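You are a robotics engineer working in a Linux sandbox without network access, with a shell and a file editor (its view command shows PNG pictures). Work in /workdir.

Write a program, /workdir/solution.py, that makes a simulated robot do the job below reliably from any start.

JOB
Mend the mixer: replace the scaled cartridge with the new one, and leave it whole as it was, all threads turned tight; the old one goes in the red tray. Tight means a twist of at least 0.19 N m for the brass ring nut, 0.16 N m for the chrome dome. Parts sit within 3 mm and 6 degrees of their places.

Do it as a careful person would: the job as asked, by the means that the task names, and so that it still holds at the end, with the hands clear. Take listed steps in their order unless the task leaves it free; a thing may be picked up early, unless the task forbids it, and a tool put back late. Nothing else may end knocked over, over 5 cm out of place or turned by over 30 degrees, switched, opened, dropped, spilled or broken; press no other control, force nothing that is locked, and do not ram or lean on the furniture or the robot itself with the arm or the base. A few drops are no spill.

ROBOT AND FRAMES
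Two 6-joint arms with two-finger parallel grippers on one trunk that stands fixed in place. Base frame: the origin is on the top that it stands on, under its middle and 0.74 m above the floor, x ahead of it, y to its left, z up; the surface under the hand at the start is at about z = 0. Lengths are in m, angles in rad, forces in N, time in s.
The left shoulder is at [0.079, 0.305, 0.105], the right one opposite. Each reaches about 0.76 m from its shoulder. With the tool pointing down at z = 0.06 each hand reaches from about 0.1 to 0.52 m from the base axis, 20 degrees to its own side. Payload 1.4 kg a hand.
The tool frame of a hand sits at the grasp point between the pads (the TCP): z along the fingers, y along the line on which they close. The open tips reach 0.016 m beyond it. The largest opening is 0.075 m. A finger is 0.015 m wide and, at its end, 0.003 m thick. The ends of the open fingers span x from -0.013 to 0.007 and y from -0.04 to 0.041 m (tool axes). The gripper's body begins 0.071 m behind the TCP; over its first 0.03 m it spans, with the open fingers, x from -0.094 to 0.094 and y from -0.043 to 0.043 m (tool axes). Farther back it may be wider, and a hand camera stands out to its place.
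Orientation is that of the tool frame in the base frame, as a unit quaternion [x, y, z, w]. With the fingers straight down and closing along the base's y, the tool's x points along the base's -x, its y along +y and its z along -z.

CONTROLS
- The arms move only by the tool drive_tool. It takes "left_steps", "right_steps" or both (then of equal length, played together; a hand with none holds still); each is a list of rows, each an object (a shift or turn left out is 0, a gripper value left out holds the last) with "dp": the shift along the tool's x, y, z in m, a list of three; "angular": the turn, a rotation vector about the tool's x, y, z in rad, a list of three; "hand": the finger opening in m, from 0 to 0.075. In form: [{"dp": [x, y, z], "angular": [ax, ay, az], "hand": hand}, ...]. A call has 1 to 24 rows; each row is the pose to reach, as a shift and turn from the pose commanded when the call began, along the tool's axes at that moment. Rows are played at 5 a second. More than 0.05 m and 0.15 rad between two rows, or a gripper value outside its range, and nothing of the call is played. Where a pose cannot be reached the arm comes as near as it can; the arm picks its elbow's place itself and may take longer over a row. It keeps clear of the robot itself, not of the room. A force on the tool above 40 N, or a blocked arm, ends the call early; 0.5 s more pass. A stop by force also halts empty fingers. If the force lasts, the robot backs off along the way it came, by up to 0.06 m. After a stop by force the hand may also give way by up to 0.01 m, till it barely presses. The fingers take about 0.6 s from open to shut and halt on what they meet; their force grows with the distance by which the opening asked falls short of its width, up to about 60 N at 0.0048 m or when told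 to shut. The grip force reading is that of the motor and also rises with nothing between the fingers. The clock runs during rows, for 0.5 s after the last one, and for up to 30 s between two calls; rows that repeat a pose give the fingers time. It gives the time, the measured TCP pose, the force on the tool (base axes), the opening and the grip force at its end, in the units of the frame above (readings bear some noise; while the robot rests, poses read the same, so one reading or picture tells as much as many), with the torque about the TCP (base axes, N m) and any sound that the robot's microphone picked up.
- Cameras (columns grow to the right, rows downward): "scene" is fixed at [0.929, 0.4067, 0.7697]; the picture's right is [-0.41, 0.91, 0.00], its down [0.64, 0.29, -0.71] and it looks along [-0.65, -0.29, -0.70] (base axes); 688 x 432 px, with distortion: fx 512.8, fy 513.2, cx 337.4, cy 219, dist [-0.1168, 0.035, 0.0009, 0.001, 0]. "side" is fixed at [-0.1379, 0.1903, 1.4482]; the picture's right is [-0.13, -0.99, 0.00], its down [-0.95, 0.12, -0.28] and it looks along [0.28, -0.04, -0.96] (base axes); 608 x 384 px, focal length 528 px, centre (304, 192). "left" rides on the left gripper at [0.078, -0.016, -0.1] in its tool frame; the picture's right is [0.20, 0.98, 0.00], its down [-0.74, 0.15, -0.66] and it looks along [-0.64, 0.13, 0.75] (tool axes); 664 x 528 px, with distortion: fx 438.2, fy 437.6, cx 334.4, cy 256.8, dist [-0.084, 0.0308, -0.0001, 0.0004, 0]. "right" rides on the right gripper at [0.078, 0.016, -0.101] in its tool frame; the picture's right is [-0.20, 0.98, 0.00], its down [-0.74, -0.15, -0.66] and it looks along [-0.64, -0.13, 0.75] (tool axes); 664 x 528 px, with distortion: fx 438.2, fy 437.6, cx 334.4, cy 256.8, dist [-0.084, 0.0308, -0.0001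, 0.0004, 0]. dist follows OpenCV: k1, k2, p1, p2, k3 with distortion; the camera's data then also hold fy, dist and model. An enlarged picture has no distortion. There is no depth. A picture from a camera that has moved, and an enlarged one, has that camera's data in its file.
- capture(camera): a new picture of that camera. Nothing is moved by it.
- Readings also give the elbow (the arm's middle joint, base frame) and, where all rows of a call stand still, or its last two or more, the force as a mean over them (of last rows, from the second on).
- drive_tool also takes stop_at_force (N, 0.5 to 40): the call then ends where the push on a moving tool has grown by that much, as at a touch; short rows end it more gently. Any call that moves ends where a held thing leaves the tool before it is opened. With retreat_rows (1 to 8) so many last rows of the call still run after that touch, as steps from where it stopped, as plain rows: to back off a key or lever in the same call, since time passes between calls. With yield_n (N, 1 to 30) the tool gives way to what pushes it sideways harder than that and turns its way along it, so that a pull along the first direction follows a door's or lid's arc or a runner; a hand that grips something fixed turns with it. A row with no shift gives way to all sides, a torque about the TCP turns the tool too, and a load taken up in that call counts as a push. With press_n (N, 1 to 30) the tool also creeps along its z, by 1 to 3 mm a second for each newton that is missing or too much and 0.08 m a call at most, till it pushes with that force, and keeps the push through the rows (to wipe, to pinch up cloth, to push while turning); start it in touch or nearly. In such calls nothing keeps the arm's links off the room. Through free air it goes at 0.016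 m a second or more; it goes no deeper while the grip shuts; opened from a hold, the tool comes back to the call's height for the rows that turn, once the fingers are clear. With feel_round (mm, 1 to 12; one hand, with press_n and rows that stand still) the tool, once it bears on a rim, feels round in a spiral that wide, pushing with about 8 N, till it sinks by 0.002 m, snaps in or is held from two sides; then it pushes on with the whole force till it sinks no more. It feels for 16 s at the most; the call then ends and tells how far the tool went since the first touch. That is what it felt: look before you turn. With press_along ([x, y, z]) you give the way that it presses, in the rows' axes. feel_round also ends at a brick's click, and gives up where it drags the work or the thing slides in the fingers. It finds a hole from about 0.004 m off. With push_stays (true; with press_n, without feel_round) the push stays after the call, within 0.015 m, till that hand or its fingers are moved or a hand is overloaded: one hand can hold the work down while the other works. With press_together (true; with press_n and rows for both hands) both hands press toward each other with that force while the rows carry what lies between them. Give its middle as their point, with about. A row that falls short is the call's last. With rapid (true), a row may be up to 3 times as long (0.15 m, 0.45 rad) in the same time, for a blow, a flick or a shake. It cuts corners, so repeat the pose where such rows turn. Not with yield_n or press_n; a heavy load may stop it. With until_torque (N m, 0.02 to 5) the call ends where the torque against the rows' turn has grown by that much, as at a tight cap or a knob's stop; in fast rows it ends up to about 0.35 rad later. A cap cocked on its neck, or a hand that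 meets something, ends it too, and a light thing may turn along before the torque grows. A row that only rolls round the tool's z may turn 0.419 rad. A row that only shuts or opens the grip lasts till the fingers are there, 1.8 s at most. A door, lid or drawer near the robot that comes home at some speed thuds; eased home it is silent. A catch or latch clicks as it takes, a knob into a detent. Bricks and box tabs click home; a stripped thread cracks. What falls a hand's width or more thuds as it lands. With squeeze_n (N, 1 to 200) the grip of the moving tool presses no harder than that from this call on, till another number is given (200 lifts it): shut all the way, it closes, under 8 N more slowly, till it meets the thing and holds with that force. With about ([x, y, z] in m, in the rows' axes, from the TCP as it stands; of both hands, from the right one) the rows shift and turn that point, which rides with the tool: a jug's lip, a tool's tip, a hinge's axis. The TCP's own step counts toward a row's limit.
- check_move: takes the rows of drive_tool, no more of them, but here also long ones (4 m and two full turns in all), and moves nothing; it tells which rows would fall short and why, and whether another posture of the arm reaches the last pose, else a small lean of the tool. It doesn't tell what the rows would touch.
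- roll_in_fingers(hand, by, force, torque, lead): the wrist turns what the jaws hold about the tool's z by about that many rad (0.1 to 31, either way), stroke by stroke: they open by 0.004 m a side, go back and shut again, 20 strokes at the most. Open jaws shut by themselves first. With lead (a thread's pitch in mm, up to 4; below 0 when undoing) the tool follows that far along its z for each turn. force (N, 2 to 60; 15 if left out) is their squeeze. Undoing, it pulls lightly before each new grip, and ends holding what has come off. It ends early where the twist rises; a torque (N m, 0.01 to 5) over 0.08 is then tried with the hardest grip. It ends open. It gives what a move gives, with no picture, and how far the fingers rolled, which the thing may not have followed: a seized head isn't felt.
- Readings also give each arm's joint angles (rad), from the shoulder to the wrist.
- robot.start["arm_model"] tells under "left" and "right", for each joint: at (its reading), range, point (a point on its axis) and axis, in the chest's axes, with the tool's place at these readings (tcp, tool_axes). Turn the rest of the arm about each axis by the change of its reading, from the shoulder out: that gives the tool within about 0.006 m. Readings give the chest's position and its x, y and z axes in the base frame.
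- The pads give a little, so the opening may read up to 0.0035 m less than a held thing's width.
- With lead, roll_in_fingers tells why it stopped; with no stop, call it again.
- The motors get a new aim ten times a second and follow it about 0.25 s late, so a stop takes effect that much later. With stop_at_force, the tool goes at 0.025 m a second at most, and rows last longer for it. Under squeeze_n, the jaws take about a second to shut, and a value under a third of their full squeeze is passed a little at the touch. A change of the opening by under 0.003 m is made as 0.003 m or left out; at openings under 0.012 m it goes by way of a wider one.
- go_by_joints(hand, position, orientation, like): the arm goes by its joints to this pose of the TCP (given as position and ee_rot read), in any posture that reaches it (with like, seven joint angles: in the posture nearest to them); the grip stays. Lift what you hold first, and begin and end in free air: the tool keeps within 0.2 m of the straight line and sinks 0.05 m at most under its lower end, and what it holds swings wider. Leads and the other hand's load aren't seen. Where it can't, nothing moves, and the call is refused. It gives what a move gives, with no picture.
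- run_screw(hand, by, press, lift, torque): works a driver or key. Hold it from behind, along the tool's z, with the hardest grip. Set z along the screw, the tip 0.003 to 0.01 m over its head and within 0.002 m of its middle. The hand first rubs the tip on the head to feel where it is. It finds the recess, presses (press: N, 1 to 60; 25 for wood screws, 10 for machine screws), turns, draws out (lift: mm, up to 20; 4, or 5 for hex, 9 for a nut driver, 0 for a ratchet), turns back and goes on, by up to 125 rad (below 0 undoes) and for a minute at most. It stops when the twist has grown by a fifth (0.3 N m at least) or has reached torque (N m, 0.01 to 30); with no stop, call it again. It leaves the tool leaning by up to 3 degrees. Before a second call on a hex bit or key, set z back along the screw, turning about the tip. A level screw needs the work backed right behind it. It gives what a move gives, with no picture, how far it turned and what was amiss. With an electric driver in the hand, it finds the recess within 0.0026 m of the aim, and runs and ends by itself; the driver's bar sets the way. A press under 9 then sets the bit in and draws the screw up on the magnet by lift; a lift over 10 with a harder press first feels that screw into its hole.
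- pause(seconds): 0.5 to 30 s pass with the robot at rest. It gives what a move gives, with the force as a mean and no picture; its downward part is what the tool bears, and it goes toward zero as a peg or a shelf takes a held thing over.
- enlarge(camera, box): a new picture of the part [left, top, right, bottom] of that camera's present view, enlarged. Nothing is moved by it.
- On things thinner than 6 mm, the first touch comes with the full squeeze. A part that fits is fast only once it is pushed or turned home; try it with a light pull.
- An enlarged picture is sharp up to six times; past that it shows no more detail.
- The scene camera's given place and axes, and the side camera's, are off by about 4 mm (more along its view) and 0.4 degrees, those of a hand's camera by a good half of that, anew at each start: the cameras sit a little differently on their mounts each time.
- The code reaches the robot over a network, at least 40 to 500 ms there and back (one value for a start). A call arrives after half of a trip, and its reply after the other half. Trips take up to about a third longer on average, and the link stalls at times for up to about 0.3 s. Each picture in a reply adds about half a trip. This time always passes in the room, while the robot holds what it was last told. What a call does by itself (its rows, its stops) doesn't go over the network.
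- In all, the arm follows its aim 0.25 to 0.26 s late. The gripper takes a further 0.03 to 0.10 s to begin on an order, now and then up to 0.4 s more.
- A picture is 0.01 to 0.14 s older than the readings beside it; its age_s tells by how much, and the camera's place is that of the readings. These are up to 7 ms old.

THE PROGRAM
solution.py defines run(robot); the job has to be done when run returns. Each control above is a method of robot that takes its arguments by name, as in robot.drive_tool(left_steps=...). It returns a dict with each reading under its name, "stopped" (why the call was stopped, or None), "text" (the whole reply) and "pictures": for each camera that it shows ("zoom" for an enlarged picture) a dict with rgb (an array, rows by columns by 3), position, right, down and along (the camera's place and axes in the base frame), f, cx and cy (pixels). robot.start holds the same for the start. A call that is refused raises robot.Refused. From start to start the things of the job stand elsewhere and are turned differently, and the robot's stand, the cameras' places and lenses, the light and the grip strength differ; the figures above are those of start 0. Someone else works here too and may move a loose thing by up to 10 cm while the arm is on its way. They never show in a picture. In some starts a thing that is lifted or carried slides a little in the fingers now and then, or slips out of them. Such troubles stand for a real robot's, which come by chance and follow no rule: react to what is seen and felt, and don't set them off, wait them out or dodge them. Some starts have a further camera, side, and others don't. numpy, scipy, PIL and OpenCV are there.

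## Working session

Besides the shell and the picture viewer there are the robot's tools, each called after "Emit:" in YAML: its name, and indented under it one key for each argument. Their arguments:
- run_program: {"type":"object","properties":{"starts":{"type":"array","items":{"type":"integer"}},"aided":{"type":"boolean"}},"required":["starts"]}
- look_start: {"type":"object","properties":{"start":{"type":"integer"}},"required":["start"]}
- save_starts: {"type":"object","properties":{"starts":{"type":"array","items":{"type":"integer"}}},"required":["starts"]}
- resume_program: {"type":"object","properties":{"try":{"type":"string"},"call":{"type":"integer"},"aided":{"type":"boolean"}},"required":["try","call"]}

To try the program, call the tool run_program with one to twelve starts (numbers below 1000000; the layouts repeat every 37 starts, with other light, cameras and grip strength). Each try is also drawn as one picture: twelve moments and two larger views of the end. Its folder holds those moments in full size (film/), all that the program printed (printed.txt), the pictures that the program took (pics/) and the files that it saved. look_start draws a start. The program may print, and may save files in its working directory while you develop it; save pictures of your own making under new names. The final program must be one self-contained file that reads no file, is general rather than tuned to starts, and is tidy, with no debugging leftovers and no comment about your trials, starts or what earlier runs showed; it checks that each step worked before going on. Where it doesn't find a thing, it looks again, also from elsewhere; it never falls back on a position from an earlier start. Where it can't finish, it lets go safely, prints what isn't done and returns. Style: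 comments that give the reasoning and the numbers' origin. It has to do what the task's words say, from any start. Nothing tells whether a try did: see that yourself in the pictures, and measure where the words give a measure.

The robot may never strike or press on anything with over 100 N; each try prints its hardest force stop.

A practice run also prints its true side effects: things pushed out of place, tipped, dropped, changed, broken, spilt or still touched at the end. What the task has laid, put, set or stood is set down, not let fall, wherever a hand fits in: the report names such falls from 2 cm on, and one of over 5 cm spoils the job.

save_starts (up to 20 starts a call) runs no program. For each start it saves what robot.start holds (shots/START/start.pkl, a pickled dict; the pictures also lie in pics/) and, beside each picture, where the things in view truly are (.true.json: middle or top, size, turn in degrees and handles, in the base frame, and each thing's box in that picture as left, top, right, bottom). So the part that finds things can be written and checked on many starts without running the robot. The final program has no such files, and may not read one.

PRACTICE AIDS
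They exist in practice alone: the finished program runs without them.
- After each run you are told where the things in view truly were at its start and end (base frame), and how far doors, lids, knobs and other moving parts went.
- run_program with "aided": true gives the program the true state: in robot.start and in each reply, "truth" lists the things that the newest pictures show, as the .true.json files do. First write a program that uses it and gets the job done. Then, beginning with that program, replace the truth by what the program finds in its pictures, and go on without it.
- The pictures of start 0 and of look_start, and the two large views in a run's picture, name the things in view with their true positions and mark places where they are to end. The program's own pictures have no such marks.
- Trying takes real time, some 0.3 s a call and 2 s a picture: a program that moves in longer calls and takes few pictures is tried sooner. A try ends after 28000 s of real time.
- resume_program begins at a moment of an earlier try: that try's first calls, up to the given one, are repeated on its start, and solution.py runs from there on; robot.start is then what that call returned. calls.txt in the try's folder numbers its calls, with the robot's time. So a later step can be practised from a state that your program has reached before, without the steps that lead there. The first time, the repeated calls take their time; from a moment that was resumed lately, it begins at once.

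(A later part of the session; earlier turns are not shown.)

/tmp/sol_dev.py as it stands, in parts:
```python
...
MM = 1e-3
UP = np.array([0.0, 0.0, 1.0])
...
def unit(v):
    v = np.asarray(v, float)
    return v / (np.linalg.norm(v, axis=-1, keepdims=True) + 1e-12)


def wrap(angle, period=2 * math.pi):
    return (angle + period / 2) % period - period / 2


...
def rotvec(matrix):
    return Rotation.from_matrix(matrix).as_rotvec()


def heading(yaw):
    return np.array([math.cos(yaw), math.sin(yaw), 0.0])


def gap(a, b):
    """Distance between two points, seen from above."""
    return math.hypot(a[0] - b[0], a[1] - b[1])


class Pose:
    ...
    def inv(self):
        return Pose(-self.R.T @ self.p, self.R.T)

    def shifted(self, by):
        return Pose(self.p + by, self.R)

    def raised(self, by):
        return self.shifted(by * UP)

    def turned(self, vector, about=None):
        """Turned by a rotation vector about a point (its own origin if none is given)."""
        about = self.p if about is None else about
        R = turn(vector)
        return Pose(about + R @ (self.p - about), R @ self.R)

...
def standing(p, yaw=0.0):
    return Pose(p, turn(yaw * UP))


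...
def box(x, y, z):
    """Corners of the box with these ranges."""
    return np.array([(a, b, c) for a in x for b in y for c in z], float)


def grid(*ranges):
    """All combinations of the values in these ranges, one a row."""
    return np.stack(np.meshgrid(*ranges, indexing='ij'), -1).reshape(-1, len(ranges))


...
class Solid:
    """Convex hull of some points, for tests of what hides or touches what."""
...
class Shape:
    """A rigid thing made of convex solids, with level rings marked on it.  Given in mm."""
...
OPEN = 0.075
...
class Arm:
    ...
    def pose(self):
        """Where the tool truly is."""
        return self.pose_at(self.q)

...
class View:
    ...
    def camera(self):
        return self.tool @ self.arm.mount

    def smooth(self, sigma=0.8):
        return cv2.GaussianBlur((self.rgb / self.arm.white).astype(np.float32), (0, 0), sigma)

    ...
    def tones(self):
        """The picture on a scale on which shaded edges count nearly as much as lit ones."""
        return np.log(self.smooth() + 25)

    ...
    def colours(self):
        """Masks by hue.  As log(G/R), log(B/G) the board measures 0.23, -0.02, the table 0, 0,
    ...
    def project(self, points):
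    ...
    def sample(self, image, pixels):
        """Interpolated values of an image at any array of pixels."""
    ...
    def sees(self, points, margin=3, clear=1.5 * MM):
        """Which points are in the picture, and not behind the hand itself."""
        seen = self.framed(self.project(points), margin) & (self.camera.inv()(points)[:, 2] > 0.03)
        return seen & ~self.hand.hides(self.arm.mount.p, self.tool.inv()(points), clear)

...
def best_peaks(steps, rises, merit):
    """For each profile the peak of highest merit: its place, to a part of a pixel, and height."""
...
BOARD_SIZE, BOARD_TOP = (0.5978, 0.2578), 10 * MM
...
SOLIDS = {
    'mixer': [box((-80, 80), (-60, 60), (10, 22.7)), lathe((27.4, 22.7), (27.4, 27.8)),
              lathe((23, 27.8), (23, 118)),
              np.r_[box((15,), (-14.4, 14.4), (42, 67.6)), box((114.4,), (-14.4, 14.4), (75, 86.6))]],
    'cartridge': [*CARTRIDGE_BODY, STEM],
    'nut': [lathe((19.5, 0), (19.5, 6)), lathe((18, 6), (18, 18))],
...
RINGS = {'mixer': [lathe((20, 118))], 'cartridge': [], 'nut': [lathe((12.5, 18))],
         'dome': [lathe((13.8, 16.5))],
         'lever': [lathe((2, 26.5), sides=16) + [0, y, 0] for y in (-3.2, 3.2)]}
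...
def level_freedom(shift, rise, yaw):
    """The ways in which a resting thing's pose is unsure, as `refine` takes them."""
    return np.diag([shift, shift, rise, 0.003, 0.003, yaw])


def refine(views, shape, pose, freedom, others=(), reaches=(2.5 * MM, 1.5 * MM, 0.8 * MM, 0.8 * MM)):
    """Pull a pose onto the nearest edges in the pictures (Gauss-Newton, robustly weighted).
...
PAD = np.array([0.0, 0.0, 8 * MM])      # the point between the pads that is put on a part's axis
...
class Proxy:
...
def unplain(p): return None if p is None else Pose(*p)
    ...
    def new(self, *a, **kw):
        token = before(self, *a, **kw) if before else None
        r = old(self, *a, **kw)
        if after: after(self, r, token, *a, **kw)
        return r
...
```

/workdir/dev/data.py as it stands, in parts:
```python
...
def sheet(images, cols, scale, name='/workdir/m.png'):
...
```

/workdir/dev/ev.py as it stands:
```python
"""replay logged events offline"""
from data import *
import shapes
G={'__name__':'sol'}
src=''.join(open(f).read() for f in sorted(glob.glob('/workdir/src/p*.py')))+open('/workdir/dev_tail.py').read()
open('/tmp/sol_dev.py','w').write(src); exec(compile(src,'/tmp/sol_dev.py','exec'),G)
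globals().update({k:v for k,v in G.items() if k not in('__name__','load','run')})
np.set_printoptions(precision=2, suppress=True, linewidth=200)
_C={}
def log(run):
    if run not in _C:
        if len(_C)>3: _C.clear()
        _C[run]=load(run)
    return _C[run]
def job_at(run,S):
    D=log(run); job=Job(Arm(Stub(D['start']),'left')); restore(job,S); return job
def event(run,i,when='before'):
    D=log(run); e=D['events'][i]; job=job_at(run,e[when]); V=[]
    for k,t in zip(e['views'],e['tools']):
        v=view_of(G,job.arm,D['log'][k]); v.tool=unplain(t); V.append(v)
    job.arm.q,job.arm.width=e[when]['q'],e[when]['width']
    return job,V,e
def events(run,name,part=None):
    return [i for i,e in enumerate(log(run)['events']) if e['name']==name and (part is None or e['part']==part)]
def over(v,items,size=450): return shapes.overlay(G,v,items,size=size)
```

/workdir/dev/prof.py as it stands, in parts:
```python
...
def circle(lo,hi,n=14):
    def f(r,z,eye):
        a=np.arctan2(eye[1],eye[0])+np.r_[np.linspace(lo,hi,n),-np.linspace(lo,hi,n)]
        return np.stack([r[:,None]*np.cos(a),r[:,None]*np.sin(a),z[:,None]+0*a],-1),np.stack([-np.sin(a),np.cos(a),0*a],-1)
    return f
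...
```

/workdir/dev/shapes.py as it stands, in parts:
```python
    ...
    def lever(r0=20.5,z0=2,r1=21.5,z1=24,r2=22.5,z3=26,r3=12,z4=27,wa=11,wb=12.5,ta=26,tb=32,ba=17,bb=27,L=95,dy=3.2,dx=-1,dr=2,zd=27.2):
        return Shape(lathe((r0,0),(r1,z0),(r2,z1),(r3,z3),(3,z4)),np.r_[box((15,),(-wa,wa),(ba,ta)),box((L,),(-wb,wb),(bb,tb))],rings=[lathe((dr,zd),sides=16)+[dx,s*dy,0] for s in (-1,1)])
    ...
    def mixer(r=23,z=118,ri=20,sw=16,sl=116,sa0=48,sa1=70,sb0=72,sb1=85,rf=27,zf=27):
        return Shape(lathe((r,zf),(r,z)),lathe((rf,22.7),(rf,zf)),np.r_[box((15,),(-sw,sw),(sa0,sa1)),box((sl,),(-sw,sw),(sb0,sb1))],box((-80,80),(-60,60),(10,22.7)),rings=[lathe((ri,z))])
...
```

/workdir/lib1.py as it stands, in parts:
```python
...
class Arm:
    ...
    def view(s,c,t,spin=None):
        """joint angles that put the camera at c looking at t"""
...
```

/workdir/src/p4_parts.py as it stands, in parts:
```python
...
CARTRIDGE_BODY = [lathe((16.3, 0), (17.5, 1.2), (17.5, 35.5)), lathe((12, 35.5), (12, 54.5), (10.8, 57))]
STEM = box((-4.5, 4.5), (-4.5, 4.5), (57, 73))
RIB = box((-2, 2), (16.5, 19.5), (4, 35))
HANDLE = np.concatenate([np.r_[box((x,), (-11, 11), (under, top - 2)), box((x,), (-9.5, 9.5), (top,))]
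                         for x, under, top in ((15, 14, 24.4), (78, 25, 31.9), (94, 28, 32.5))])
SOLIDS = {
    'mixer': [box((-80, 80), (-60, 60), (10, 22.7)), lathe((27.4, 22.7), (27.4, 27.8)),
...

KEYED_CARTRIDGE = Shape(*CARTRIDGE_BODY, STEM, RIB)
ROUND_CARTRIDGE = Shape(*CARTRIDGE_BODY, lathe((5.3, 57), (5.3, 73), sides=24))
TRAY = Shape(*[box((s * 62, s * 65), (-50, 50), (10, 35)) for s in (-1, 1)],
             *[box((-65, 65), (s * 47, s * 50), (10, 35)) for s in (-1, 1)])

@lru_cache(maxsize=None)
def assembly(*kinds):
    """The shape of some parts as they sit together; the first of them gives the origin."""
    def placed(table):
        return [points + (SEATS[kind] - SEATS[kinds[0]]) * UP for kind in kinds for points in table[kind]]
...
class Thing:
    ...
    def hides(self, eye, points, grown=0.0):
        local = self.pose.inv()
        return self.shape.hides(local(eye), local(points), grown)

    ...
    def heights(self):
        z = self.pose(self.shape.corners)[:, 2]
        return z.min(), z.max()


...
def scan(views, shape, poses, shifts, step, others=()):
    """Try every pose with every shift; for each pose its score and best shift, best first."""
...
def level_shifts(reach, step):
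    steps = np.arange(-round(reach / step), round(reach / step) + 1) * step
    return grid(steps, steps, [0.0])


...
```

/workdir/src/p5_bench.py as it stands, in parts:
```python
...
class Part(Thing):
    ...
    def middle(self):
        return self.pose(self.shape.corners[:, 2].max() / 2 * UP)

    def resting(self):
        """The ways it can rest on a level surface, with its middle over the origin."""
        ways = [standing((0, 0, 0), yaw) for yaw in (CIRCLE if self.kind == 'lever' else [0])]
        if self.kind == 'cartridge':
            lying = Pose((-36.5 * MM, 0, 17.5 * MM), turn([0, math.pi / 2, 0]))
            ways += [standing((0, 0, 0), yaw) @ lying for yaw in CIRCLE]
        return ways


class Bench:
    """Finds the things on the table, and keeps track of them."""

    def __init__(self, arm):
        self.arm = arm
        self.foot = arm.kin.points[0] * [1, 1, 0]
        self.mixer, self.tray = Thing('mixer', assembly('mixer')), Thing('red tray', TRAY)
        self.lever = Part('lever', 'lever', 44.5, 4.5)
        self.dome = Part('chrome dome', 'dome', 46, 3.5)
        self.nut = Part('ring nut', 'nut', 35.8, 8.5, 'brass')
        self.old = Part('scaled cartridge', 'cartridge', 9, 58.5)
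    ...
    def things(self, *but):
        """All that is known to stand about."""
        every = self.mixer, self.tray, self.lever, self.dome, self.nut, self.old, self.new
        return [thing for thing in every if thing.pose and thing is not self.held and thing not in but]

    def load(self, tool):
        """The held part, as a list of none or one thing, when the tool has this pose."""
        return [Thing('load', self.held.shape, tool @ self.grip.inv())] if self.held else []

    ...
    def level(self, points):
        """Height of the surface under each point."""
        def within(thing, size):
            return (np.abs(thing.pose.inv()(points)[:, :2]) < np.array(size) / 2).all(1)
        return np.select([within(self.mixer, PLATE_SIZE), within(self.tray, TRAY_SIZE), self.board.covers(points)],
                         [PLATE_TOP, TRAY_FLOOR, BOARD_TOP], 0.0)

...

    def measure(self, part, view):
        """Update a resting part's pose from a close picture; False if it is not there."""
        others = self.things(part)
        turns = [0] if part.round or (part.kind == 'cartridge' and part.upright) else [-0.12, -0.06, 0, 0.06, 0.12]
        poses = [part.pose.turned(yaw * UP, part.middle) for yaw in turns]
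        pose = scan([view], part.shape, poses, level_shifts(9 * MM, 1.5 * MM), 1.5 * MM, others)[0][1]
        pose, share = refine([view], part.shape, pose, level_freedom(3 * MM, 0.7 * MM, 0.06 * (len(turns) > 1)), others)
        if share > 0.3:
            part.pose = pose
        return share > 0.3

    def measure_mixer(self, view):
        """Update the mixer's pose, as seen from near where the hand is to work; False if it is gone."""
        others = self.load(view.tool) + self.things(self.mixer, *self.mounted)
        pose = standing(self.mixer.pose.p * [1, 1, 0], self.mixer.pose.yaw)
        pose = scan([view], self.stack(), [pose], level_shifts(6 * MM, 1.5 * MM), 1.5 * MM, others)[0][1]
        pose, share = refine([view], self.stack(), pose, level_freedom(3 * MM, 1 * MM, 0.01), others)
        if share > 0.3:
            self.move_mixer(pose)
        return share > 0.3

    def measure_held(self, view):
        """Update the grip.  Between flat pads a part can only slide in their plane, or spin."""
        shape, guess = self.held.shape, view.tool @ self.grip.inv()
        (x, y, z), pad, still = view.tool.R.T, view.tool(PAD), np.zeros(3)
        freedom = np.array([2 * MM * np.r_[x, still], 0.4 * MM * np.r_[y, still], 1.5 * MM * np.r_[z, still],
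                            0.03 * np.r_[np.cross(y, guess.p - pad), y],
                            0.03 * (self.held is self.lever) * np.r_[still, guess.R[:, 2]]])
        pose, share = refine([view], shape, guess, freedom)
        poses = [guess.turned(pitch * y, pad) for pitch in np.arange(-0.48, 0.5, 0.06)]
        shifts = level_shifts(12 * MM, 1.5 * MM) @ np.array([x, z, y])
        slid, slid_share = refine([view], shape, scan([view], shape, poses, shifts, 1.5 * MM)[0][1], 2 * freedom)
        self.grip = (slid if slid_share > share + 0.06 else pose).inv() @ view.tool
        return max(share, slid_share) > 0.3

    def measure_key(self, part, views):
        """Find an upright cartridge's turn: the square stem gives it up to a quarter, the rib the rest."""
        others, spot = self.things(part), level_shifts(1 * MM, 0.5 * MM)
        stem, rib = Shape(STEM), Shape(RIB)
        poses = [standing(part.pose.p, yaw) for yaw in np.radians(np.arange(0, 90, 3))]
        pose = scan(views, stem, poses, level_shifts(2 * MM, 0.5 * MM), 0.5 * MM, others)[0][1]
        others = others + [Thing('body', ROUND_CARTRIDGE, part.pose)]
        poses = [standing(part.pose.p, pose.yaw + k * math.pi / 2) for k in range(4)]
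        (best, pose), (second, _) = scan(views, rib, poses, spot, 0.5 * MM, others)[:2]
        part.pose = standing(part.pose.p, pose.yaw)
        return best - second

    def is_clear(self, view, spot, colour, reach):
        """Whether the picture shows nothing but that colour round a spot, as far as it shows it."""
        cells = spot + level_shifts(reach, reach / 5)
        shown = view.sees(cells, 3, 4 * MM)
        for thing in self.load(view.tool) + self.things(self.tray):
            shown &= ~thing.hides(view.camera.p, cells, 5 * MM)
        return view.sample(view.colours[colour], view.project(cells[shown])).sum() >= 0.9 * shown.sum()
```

View /workdir/m.png

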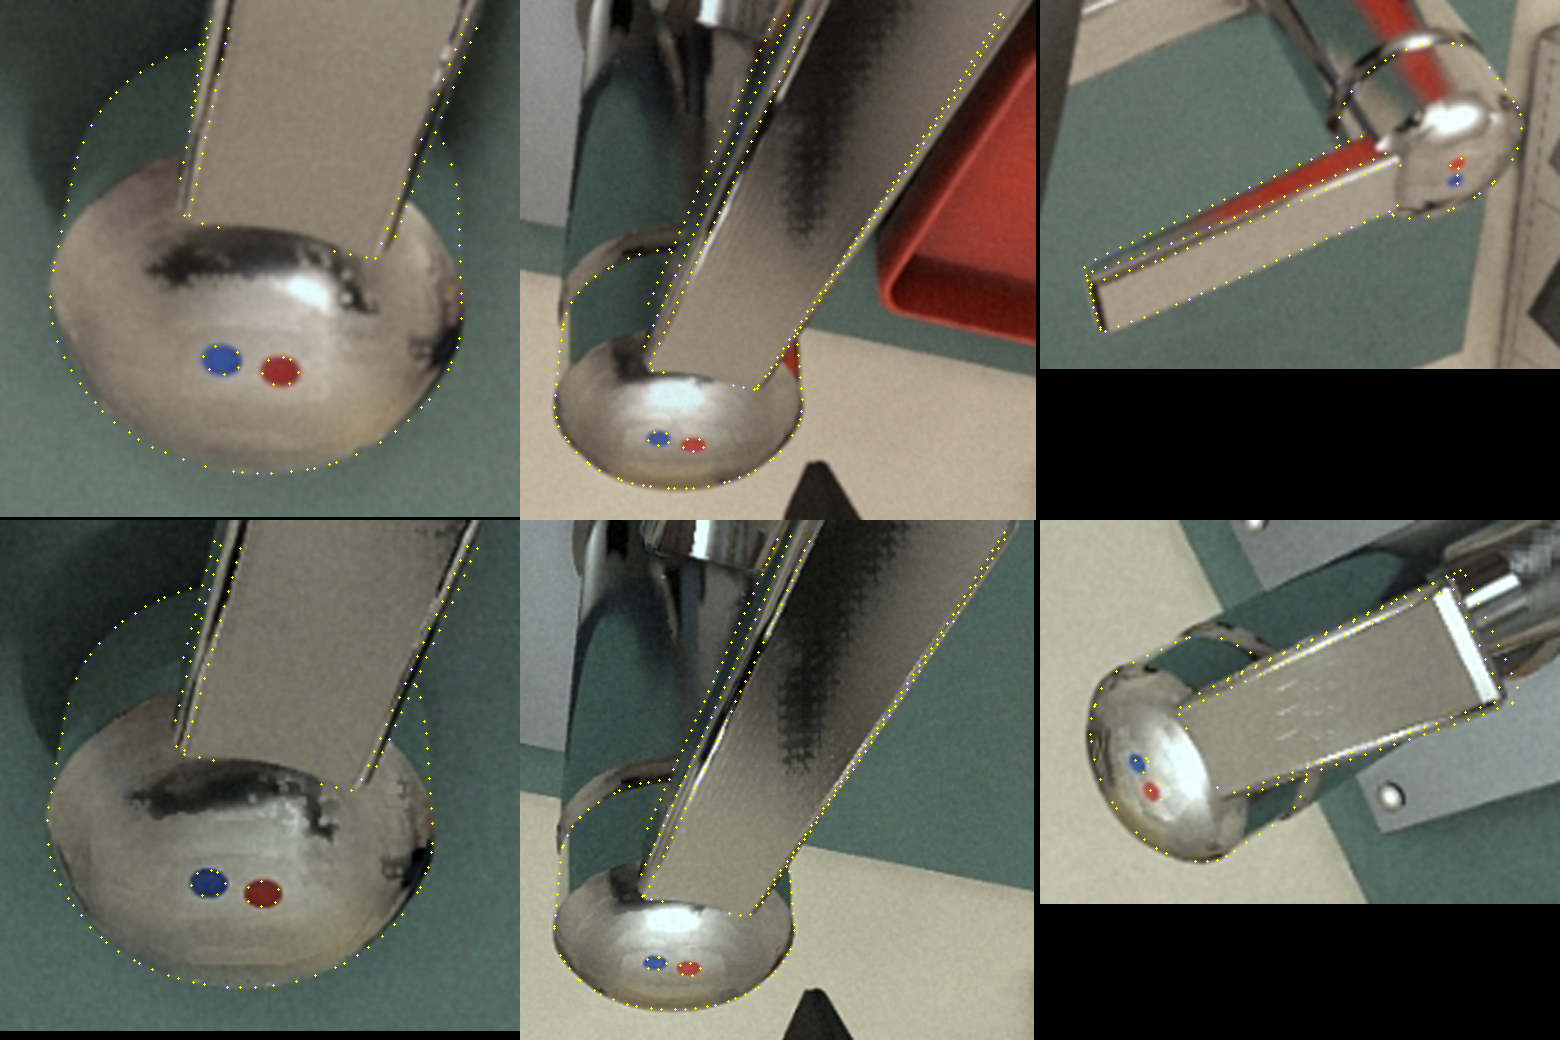

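```bash
cd /workdir/dev; cat > d9.py <<'E'
from ev import *
EV=[]
for run in ('027_start12','028_start32','028_start18','028_start3','028_start7'):
    for n in ('measure','measure_held'):
        for i in events(run,n,'lever'):
            job,V,e=event(run,i,'before'); v=V[0]
            if n=='measure': EV.append((v,unplain(e['after']['poses']['lever']),level_freedom(3*MM,0.7*MM,0.06),None))
            else:
                g=v.tool@job.grip.inv(); (x,y,z),pad,st=v.tool.R.T,v.tool(PAD),np.zeros(3)
                fr=np.array([2*MM*np.r_[x,st],0.4*MM*np.r_[y,st],1.5*MM*np.r_[z,st],0.03*np.r_[st,g.R[:,2]],0.03*np.r_[np.cross(y,g.p-pad),y]])
                EV.append((v,g,fr[:4],fr))
    if run in('027_start12','028_start32'):
        job,V,e=event(run,0,'after')
        for v in V[4:]:
            if v.sees(job.lever.pose(job.lever.shape.corners)).all(): EV.append((v,job.lever.pose,level_freedom(1.5*MM,0.7*MM,0.04),None))
    _=log
print(len(EV))
def shape(w0,w1,t0,tm,t1,b,L):
    H=np.concatenate([np.r_[box((x,),(-w,w),(under,top-2)),box((x,),(b-w,w-b),(top,))] for x,w,under,top in ((15,w0,14,t0),(78,w0+(w1-w0)*63/79,25,tm),(L,w1,28,t1))])
    return Shape(SOLIDS['lever'][0],H,rings=RINGS['lever'])
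def score(P):
    S=shape(*P); return np.mean([refine([v],S,g,fr)[1] for v,g,fr,_ in EV])
P=np.array([11,11,24.4,31.9,32.5,1.5,94.]); best=score(P); print(best)
for rep in range(3):
    for k,st in ((1,0.5),(0,0.25),(5,0.4),(3,0.7),(4,0.7),(2,0.3),(6,0.7)):
        for sg in (-1,1):
            while True:
                Q=P.copy(); Q[k]+=sg*st/(1+rep*0.5); s=score(Q)
                if s>best: P,best=Q,s
                else: break
    print(P,best)
S=shape(*P)
for v,g,fr,full in EV:
    if full is not None:
        p,s=refine([v],S,g,full); d=g.inv()@p; print(np.degrees(rotvec(d.R)),d.p*1e3,round(s,2))
E
time python d9.py
```

```text
12
0.6381501998824078
[11.  11.  24.4 31.2 31.8  1.5 94. ] 0.654447222000968
[11.   11.   24.4  31.67 31.8   1.5  94.  ] 0.6546670420409021
[11.   11.   24.4  31.32 31.45  1.5  94.  ] 0.6568750919396413
[ 0.01  1.49 -1.22] [-2.27  0.35 -1.38] 0.61
[ 0.    2.57 -0.64] [-2.49  0.17 -1.08] 0.62
[ 0.    0.94 -0.06] [-2.49 -1.   -1.03] 0.6
[ 0.    2.09 -0.31] [-1.82 -0.21 -0.22] 0.65
[ 0.01  0.81 -0.62] [-0.31  0.46 -0.31] 0.77
[0.   0.48 0.12] [-0.82 -0.25 -0.13] 0.61
[-0.    0.1   0.39] [-0.57 -0.32 -0.16] 0.62
real	0m12.266s
user	0m12.163s
sys	0m0.117s
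```

```bash
cd /workdir/dev; python - <<'E'
from ev import *
ims=[]
def rect(v,pose):
    xs=np.arange(-26,100,0.2); ys=np.arange(-25,25,0.2)
    X,Y=np.meshgrid(xs,ys); Z=np.interp(X,[15,78,94],[24.4,31.5,32])-1
    px=v.project(pose(np.dstack([X,Y,Z]).reshape(-1,3)*MM)).reshape(*X.shape,2)
    im=cv2.remap(v.rgb,px.astype(np.float32),None,cv2.INTER_CUBIC)
    for y in (-11,11):
        for x in range(10,96,3): cv2.circle(im,(int((x+26)*5),int((y+25)*5)),1,(255,255,0),-1)
    return im
for run in ('027_start12','028_start32'):
    i=events(run,'measure','lever')[-1]; job,V,e=event(run,i,'after'); ims.append(rect(V[0],job.lever.pose))
    i=events(run,'measure_held','lever')[-1]; job,V,e=event(run,i,'before'); ims.append(rect(V[0],V[0].tool@job.grip.inv()))
    job,V,e=event(run,0,'after'); W=sorted([v for v in V if v.sees(job.lever.pose(job.lever.shape.corners)).all()],key=lambda v:abs(job.lever.pose.inv()(v.camera.p)[1]))
    ims+= [rect(v,job.lever.pose) for v in W[:2]]
sheet(ims,2,1.2)
E
```

```text
(no output)
```

View /workdir/m.png

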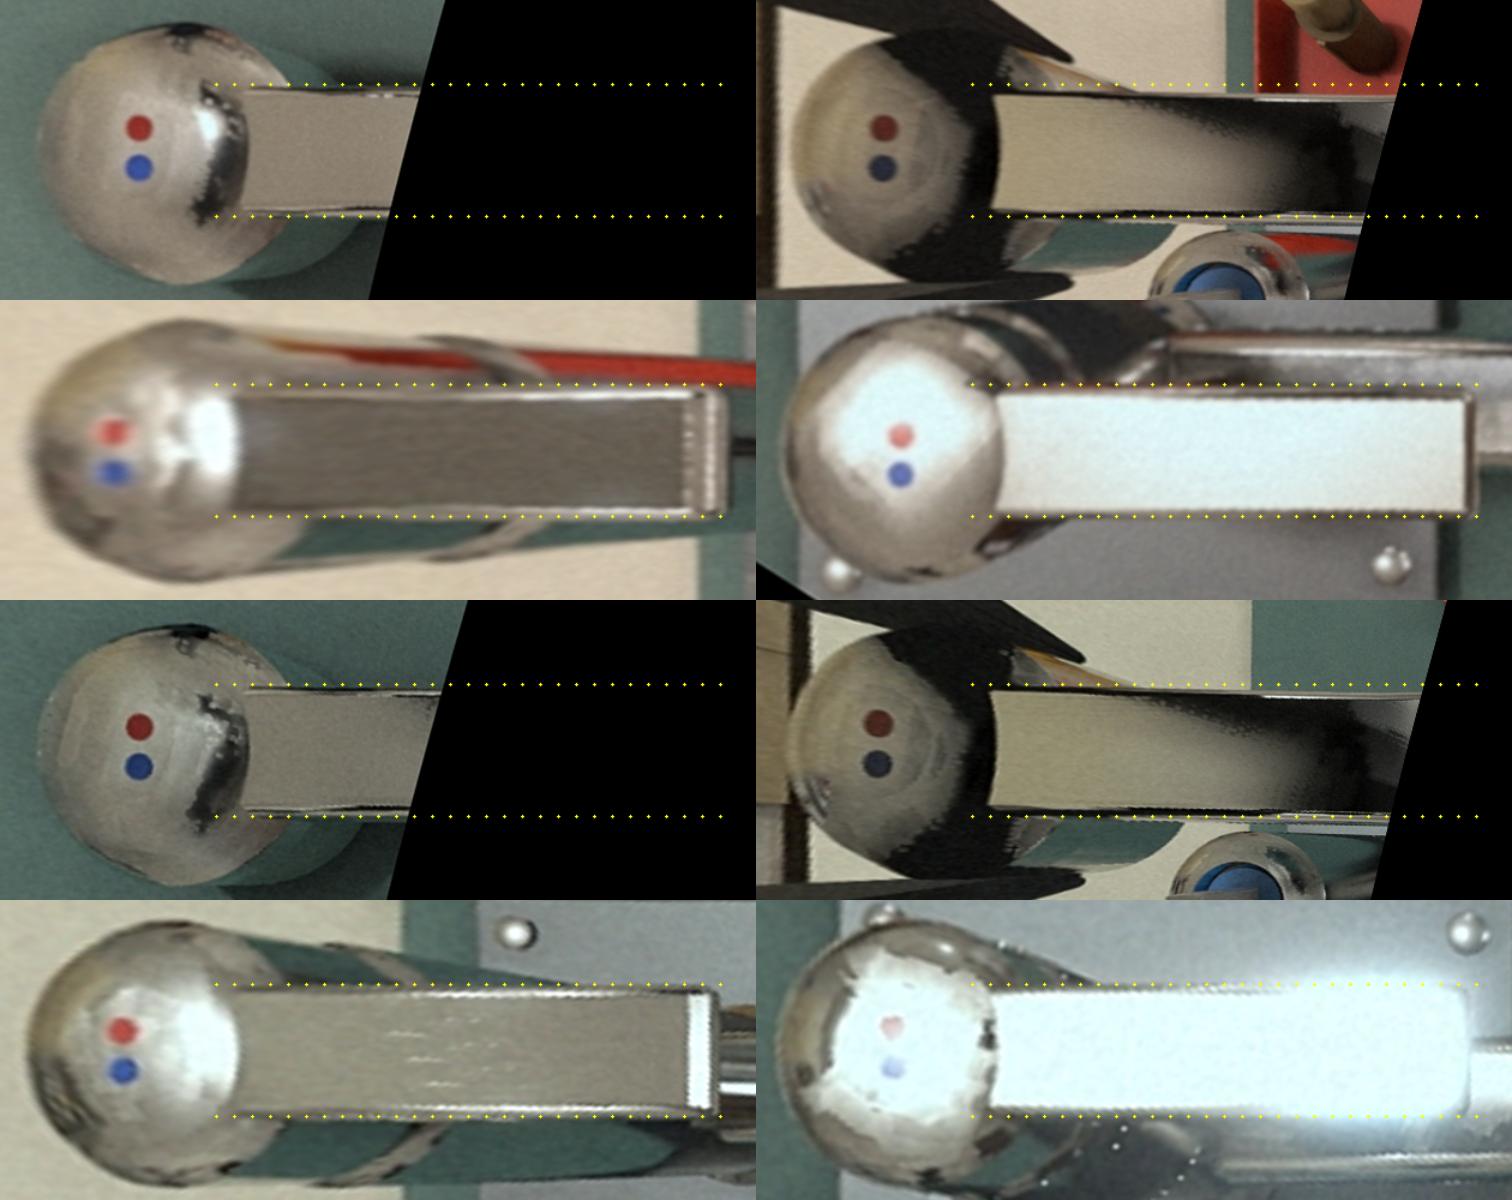

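```bash
cd /workdir/dev; python - <<'E'
s=open('d9.py').read()
s=s[:s.index('def shape')]+'''
def shape(w,wt,t0,t1):
    H=np.concatenate([np.r_[box((x,),(-w,w),(under,top-1.5)),box((x,),(-wt,wt),(top,))] for x,under,top in ((15,14,t0),(93.5,28,t1))])
    return Shape(SOLIDS['lever'][0],H,rings=RINGS['lever'])
for P in ((10.5,9.5,24.4,32.5),(10.5,9.3,24.4,32.5),(10.3,9.3,24.4,32.5),(10.5,9.5,24.4,31.5),(10.3,9.2,24.2,31.5),(10,9,24.4,32.5)):
    S=shape(*P); out=[]
    for v,g,fr,full in EV:
        if full is not None:
            p,s=refine([v],S,g,full); d=g.inv()@p; out.append((np.degrees(rotvec(d.R))[1],*d.p[[0,2]]*1e3))
    print(P,round(np.mean([refine([v],S,g,fr)[1] for v,g,fr,_ in EV]),3),*np.array(out).T)
'''
open('d9.py','w').write(s)
E
python d9.py
```

```text
12
(10.5, 9.5, 24.4, 32.5) 0.6 [ 0.93  0.32  0.81  0.58  1.6   1.43 -0.61] [-1.45 -0.7  -1.65 -1.1  -0.86 -1.7   0.17] [-1.01 -0.11 -0.65  0.18 -0.44 -0.47  0.22]
(10.5, 9.3, 24.4, 32.5) 0.616 [ 0.27  1.09  0.16  0.83  1.05  0.99 -0.67] [-0.42 -1.33 -0.94 -1.12 -0.45 -1.46  0.5 ] [-0.51 -0.51 -0.33  0.19 -0.31 -0.38  0.46]
(10.3, 9.3, 24.4, 32.5) 0.616 [ 0.34  0.95  0.16  0.55  0.87  1.05 -1.32] [-0.42 -1.1  -1.04 -1.26 -0.2  -1.1   0.68] [-0.5  -0.34 -0.39 -0.   -0.19 -0.21  0.44]
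(10.5, 9.5, 24.4, 31.5) 0.597 [0.6  1.18 0.21 0.96 1.41 1.24 0.29] [-0.72 -1.43 -1.15 -1.28 -0.69 -1.48 -0.36] [-0.66 -0.54 -0.48  0.09 -0.37 -0.37  0.08]
(10.3, 9.2, 24.2, 31.5) 0.635 [-0.38  0.39 -0.78 -0.04  0.05  0.2  -0.44] [ 0.08 -0.69 -0.54 -0.54  0.26 -0.67  0.28] [-0.23 -0.05 -0.17  0.55  0.01 -0.04  0.48]
(10, 9, 24.4, 32.5) 0.609 [-0.68  0.08 -0.8   0.99  0.08  0.29 -0.77] [ 0.58 -0.4   0.04 -0.95  0.69 -0.08  0.91] [0.06 0.13 0.09 0.3  0.26 0.27 0.78]
```

```bash
cd /workdir; python - <<'E'
def sub(s, old, new):
    assert s.count(old) == 1, (s.count(old), old)
    return s.replace(old, new)
def between(s, a, b, new):
    i = s.index(a); j = s.index(b, i); return s[:i] + new + s[j:]

s=open('src/p4_parts.py').read()
s=between(s,'RIB = box','SOLIDS = {','''RIB_CREST = grid([-1.2, 0, 1.2], [19.0], np.arange(6.0, 35)) * MM
HANDLE = np.concatenate([np.r_[box((x,), (-10.3, 10.3), (under, top - 1.5)), box((x,), (-9.2, 9.2), (top,))]
                         for x, under, top in ((15, 14, 24.2), (93.5, 28, 31.5))])
''')
s=sub(s,"KEYED_CARTRIDGE = Shape(*CARTRIDGE_BODY, STEM, RIB)\n","")
s=sub(s,"\n\n@lru_cache(maxsize=None)\ndef assembly","TRAY_HULL = Solid(TRAY.corners)\n\n\n@lru_cache(maxsize=None)\ndef assembly")
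open('src/p4_parts.py','w').write(s)

s=open('src/p5_bench.py').read()
s=sub(s,'''    def resting(self):''','''    def width_at(self, grip):
        """What the fingers shut on; a cartridge may be held by its body, its neck or its stem."""
        if self.kind != 'cartridge':
            return self.width
        height = grip(PAD)[2]
        return 35 * MM if height < 36 * MM else 24 * MM if height < 57 * MM else self.width

    def opening(self, grip):
        """How far the fingers open for a grip: wide, but no wider than needed round a lying part."""
        askew = abs(grip.R[2, 1])
        return min(OPEN, self.width_at(grip) + (26 * MM if self.upright else 13 * MM + 24 * MM * askew))

    def resting(self):''')
s=between(s,'    def measure(self, part, view):','    def measure_mixer','''    def measure(self, part, view):
        """Update a resting part's pose from a close picture; False if it is not there."""
        others = self.things(part)
        pose = part.pose.raised(self.level(part.middle[None])[0] - part.heights[0])
        turns = [0] if part.upright and part is not self.lever else [-0.12, -0.06, 0, 0.06, 0.12]
        poses = [pose.turned(yaw * UP, part.middle) for yaw in turns]
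        pose = scan([view], part.shape, poses, level_shifts(9 * MM, 1.5 * MM), 1.5 * MM, others)[0][1]
        freedom = level_freedom(3 * MM, 0.7 * MM, 0.06 * (len(turns) > 1))
        pose, share = refine([view], part.shape, pose, freedom, others)
        if share > 0.3:
            part.pose = pose
        return share > 0.3

''')
s=sub(s,"0.03 * np.r_[np.cross(y, guess.p - pad), y],","0.015 * np.r_[np.cross(y, guess.p - pad), y],")
s=between(s,'    def measure_key','    def is_clear','''    def measure_key(self, part, view):
        """Find an upright cartridge's turn: the square stem gives it up to a quarter, the rib the rest."""
        poses = [standing(part.pose.p, yaw) for yaw in np.radians(np.arange(0, 90, 2))]
        stem = scan([view], Shape(STEM), poses, level_shifts(2 * MM, 0.5 * MM), 0.5 * MM, self.things(part))[0][1]
        votes = rib_votes(view, standing(part.pose.p, stem.yaw))
        part.pose = standing(part.pose.p, stem.yaw + np.argmax(votes) * math.pi / 2)
        part.keyed = bool(max(votes) > 20)
        return part.keyed

''')
s=s[:s.index('    def is_clear')]+'''    def shown(self, view, points, *but):
        """Which points the picture shows, past the hand, its load and the things about."""
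        shown = view.sees(points, 3, 4 * MM)
        for thing in self.load(view.tool) + self.things(*but):
            shown &= ~thing.hides(view.camera.p, points, 5 * MM)
        return shown

    def is_clear(self, view, spot):
        """Whether the picture shows nothing but the board round a spot, as far as it shows it."""
        cells = spot + level_shifts(25 * MM, 5 * MM)
        cells = cells[self.shown(view, cells)]
        return view.sample(view.colours['green'], view.project(cells)).sum() >= 0.9 * len(cells)

    def tray_stayed(self, view):
        """Whether the picture shows red where the tray should be, and none just round it."""
        local = level_shifts(0.12, 4 * MM) + BOARD_TOP * UP
        cells, eye = self.tray.pose(local), self.tray.pose.inv()(view.camera.p)
        inner, edge, outer = (TRAY_HULL.hides(eye, local, grown * MM) for grown in (-6, 6, 25))
        shown, red = self.shown(view, cells, self.tray), view.sample(view.colours['red'], view.project(cells)) > 0
        return all(right[shown & zone].sum() > 0.92 * (shown & zone).sum()
                   for right, zone in ((red, inner), (~red, outer & ~edge)))
'''
s=sub(s,"\n\nclass Bench:",'''

def rib_votes(view, pose):
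    """For each quarter turn of the new cartridge: how well the picture bears out its rib there.

    Only where the rib would stand out against the background do points count: for it if they
    are blue, against it if they are not.
    """
    votes, eye = [], view.camera.p
    for quarter in range(4):
        crest = (pose @ standing((0, 0, 0), quarter * math.pi / 2))(RIB_CREST)
        beyond = pose.inv()(crest + 0.1 * unit(crest - eye))
        free = view.sees(crest) & ~ROUND_CARTRIDGE.hides(pose.inv()(eye), beyond, 0.7 * MM)
        votes.append(2 * int(view.sample(view.colours['blue'], view.project(crest[free])).sum()) - free.sum())
    return votes


class Bench:''')
open('src/p5_bench.py','w').write(s)
E
cd dev; cat > d10.py <<'E'
from ev import *
for run in ('027_start12','028_start32'):
    for i in events(run,'measure_key'):
        job,V,e=event(run,i,'before'); v=V[-1]; ok=job.measure(job.new,v); r=job.measure_key(job.new,v)
        T=e['truth']; print(run,i,ok,r,rib_votes(v,job.new.pose),round(math.degrees(wrap(job.new.pose.yaw-job.mixer.pose.yaw))),wrap(T['new']['yaw']-T.get('mixer',{'yaw':180})['yaw'],360),job.new.pose.p*1e3)
    for i in events(run,'measure_held','new'):
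        job,V,e=event(run,i,'after'); v=V[0]; print('held',rib_votes(v,v.tool@job.grip.inv()))
for run in ('027_start12','028_start32','028_start3','028_start7','028_start18'):
    i=events(run,'measure_held','old')[-1]; job,V,e=event(run,i,'after'); t=job.tray.pose; out=[]
    for d in (0,10,15,20,30):
        r=''
        for a in (0,1.57,3.14,4.71):
            job.tray.pose=t.shifted(d*MM*heading(a)); r+='01'[int(job.tray_stayed(V[0]))]
        out.append(r)
    print(run,out)
E
python d10.py
```

```text
027_start12 14 True True [np.int64(21), np.int64(0), np.int64(-87), np.int64(0)] 176 177.0 [222.38 399.25  12.03]
027_start12 16 True False [np.int64(0), np.int64(-67), np.int64(0), np.int64(-45)] -2 177.0 [223.1  398.27  12.7 ]
held [np.int64(-33), np.int64(0), np.int64(-87), np.int64(0)]
held [np.int64(25), np.int64(0), np.int64(-33), np.int64(0)]
028_start32 14 True True [np.int64(40), np.int64(0), np.int64(-66), np.int64(0)] 149 149.0 [229.98 307.03  13.44]
028_start32 16 True False [np.int64(0), np.int64(-72), np.int64(0), np.int64(-30)] -31 149.0 [230.26 305.84  12.99]
028_start32 18 True False [np.int64(3), np.int64(-1), np.int64(-13), np.int64(-7)] 149 149.0 [230.82 306.37  12.11]
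028_start32 20 True False [np.int64(10), np.int64(-10), np.int64(-2), np.int64(0)] 149 149.0 [230.31 308.18  12.73]
028_start32 22 True False [np.int64(3), np.int64(-9), np.int64(-14), np.int64(-2)] 151 149.0 [229.77 307.    12.78]
held [np.int64(33), np.int64(0), np.int64(-87), np.int64(0)]
held [np.int64(17), np.int64(0), np.int64(-33), np.int64(0)]
027_start12 ['1111', '1111', '1110', '1010', '0000']
028_start32 ['1111', '1111', '1001', '0001', '0000']
028_start3 ['1111', '1111', '1110', '1000', '0000']
028_start7 ['1111', '1111', '1101', '1000', '0000']
028_start18 ['1111', '1111', '1110', '0010', '0000']
```

```bash
cd /workdir/dev; cat > d10.py <<'E'
from ev import *
def prof(v,pose):
    rs=np.arange(15.5,21.1,0.5); red,green,blue=np.log(v.smooth(0.8)+4).transpose(2,0,1)
    for k in range(4):
        P=pose@standing((0,0,0),k*math.pi/2)
        if abs(unit((v.camera.p-P.p)*[1,1,0])@P.R[:,1])>0.4: continue
        px=v.project(P(grid([0],rs,np.arange(8,33.))*MM)).reshape(len(rs),-1,2)
        print('  ',k,'mask',np.round(v.sample(v.colours['blue'],px).mean(1),1),'b-r',np.round(v.sample(blue-red,px).mean(1),1))
for run in ('027_start12','028_start32'):
    for i in events(run,'measure_key')[:2]:
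        job,V,e=event(run,i,'before'); v=V[-1]; ok=job.measure(job.new,v); r=job.measure_key(job.new,v); print(run,i); prof(v,job.new.pose)
    for i in events(run,'measure_held','new'):
        job,V,e=event(run,i,'after'); v=V[0]; print('held'); prof(v,v.tool@job.grip.inv())
E
python d10.py
```

```text
027_start12 14
   0 mask [1.  1.  1.  1.  1.  1.  0.9 0.9 0.9 0.  0.  0. ] b-r [ 1.2  1.2  1.2  1.2  1.2  1.2  0.8  0.6  0.6  0.3 -0.1 -0.2]
   2 mask [1.  1.  1.  1.  1.  0.8 0.  0.  0.  0.  0.  0. ] b-r [1.4 1.4 1.5 1.4 1.3 0.7 0.2 0.2 0.2 0.2 0.2 0.2]
027_start12 16
   1 mask [1.  1.  1.  1.  1.  1.  0.4 0.  0.  0.  0.  0. ] b-r [1.  1.  1.  1.  1.  0.9 0.4 0.2 0.2 0.2 0.2 0.2]
   3 mask [1.  1.  1.  1.  1.  0.9 0.  0.  0.  0.  0.  0. ] b-r [1.5 1.5 1.5 1.5 1.4 0.9 0.3 0.2 0.2 0.2 0.2 0.2]
held
   0 mask [0.4 0.4 0.4 0.3 0.2 0.2 0.2 0.  0.  0.  0.  0. ] b-r [ 0.7  0.7  0.6  0.5  0.4  0.4  0.5  0.5  0.2  0.  -0.  -0.1]
   2 mask [1.  1.  0.9 0.6 0.2 0.  0.  0.  0.  0.  0.  0. ] b-r [1.  0.9 0.8 0.6 0.4 0.2 0.1 0.1 0.1 0.1 0.1 0.1]
held
   0 mask [1.  1.  1.  1.  1.  1.  1.  0.6 0.  0.  0.  0. ] b-r [ 1.   0.9  0.8  0.8  0.8  1.   1.   0.7  0.3  0.1 -0.  -0. ]
   2 mask [1.  1.  1.  0.5 0.  0.  0.  0.  0.  0.  0.  0. ] b-r [ 0.9  0.8  0.8  0.7  0.5  0.3  0.1 -0.  -0.  -0.1 -0.1 -0.1]
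028_start32 14
   0 mask [1.  1.  1.  0.8 0.2 0.6 0.9 1.  1.  0.  0.  0. ] b-r [0.7 0.7 0.7 0.6 0.6 0.6 0.8 0.8 0.8 0.4 0.2 0.2]
   2 mask [1.  1.  1.  1.  1.  0.6 0.  0.  0.  0.  0.  0. ] b-r [1.2 1.2 1.2 1.2 1.1 0.6 0.2 0.1 0.1 0.1 0.1 0.1]
028_start32 16
   1 mask [1.  1.  1.  1.  1.  0.7 0.  0.  0.  0.  0.  0. ] b-r [1.3 1.3 1.4 1.4 1.3 0.7 0.3 0.2 0.2 0.2 0.2 0.2]
   3 mask [1.  1.  1.  1.  1.  0.8 0.  0.  0.  0.  0.  0. ] b-r [1.1 1.1 1.1 1.1 1.  0.7 0.3 0.1 0.1 0.1 0.1 0.1]
held
   0 mask [1.  1.  1.  1.  1.  1.  1.  1.  1.  0.2 0.  0. ] b-r [1.6 1.6 1.4 1.3 1.1 1.  1.1 1.2 0.9 0.5 0.2 0.1]
   2 mask [0.4 0.2 0.1 0.  0.  0.  0.  0.  0.  0.  0.  0. ] b-r [ 0.7  0.6  0.4  0.2  0.1 -0.1 -0.1 -0.1 -0.1 -0.1 -0.1 -0.1]
held
   0 mask [1.  1.  1.  1.  1.  1.  1.  0.6 0.  0.  0.  0. ] b-r [ 1.   0.9  0.8  0.8  0.9  1.   1.   0.7  0.2  0.  -0.  -0. ]
   2 mask [1. 1. 1. 1. 0. 0. 0. 0. 0. 0. 0. 0.] b-r [ 0.9  0.9  0.8  0.7  0.6  0.3  0.1 -0.  -0.1 -0.1 -0.1 -0.1]
```

```bash
cd /workdir; cat > dev/ed.py <<'E'
def sub(s, old, new):
    assert s.count(old) == 1, (s.count(old), old)
    return s.replace(old, new)
def between(s, a, b, new):
    assert s.count(a) == 1, (s.count(a), a)
    i = s.index(a); j = s.index(b, i) if b else len(s); return s[:i] + new + s[j:]
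class F:
    def __init__(s, name):
        import glob; s.path = glob.glob(f'/workdir/src/{name}*.py')[0] if not name.endswith('.py') else '/workdir/' + name
    def __enter__(s): s.t = open(s.path).read(); return s
    def sub(s, a, b): s.t = sub(s.t, a, b)
    def between(s, a, b, c): s.t = between(s.t, a, b, c)
    def __exit__(s, e, *a):
        if e is None: open(s.path, 'w').write(s.t)
E
cd dev; python - <<'E'
from ed import F
with F('p4') as f:
    f.between('RIB_CREST =','HANDLE =','')
with F('p5') as f:
    f.between('def rib_votes','class Bench:','''def rib_side(view, place):
    """The direction in which the rib of the new cartridge, standing there, shows; or None.

    Seen side-on, the rib makes that side's outline 2 mm wider than the other's.
    """
    red, _, blue = view.tones.transpose(2, 0, 1)
    toward, radii = view.camera.p - place, np.arange(15.5, 21.6, 0.2) * MM
    grazing = math.acos(min(17.5 * MM / gap(view.camera.p, place), 1))
    sides, reaches = [heading(math.atan2(toward[1], toward[0]) + s * grazing) for s in (-1, 1)], []
    for side in sides:
        points = place + radii[:, None, None] * side + np.arange(8, 33)[:, None] * MM * UP
        drops = -np.gradient(view.sample(blue - red, view.project(points)).mean(1))[None]
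        reaches.append(best_peaks(radii / MM, drops, (drops > 0.4 * drops.max()) * radii)[0][0])
    return sides[np.argmax(reaches)] if 1.1 < np.ptp(reaches) < 3 else None


''')
    f.between("        votes = rib_votes","        return part.keyed",'''        side = rib_side(view, part.pose.p)
        poses = [standing(part.pose.p, stem.yaw + quarter * math.pi / 2) for quarter in range(4)]
        part.keyed = side is not None
        part.pose = max(poses, key=lambda pose: pose.R[:, 1] @ side) if part.keyed else poses[0]
''')
E
cat > d10.py <<'E'
from ev import *
src=open('/workdir/src/p5_bench.py').read(); i=src.index('def rib_side'); exec(src[i:src.index('class Bench')].replace('    return sides[','    print(np.array(reaches),end=" ")\n    return sides['),G)
for run in ('027_start12','028_start32'):
    for i in events(run,'measure_key'):
        job,V,e=event(run,i,'before'); v=V[-1]; ok=job.measure(job.new,v); r=job.measure_key(job.new,v)
        T=e['truth']; print(run,i,ok,r,round(math.degrees(wrap(job.new.pose.yaw-job.mixer.pose.yaw))),wrap(T['new']['yaw']-T.get('mixer',{'yaw':180})['yaw'],360),job.new.pose.p*1e3)
E
python d10.py
```

```text
[18.62 17.52] 027_start12 14 True False -94 177.0 [222.38 399.25  12.03]
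[17.42 17.73] 027_start12 16 True False -92 177.0 [223.1  398.27  12.7 ]
[18.8  17.46] 028_start32 14 True True 149 149.0 [229.98 307.03  13.44]
[17.27 17.43] 028_start32 16 True False -121 149.0 [230.26 305.84  12.99]
[17.3  17.78] 028_start32 18 True False -121 149.0 [230.82 306.37  12.11]
[17.57 17.24] 028_start32 20 True False -121 149.0 [230.31 308.18  12.73]
[17.47 17.29] 028_start32 22 True False -119 149.0 [229.77 307.    12.78]
```

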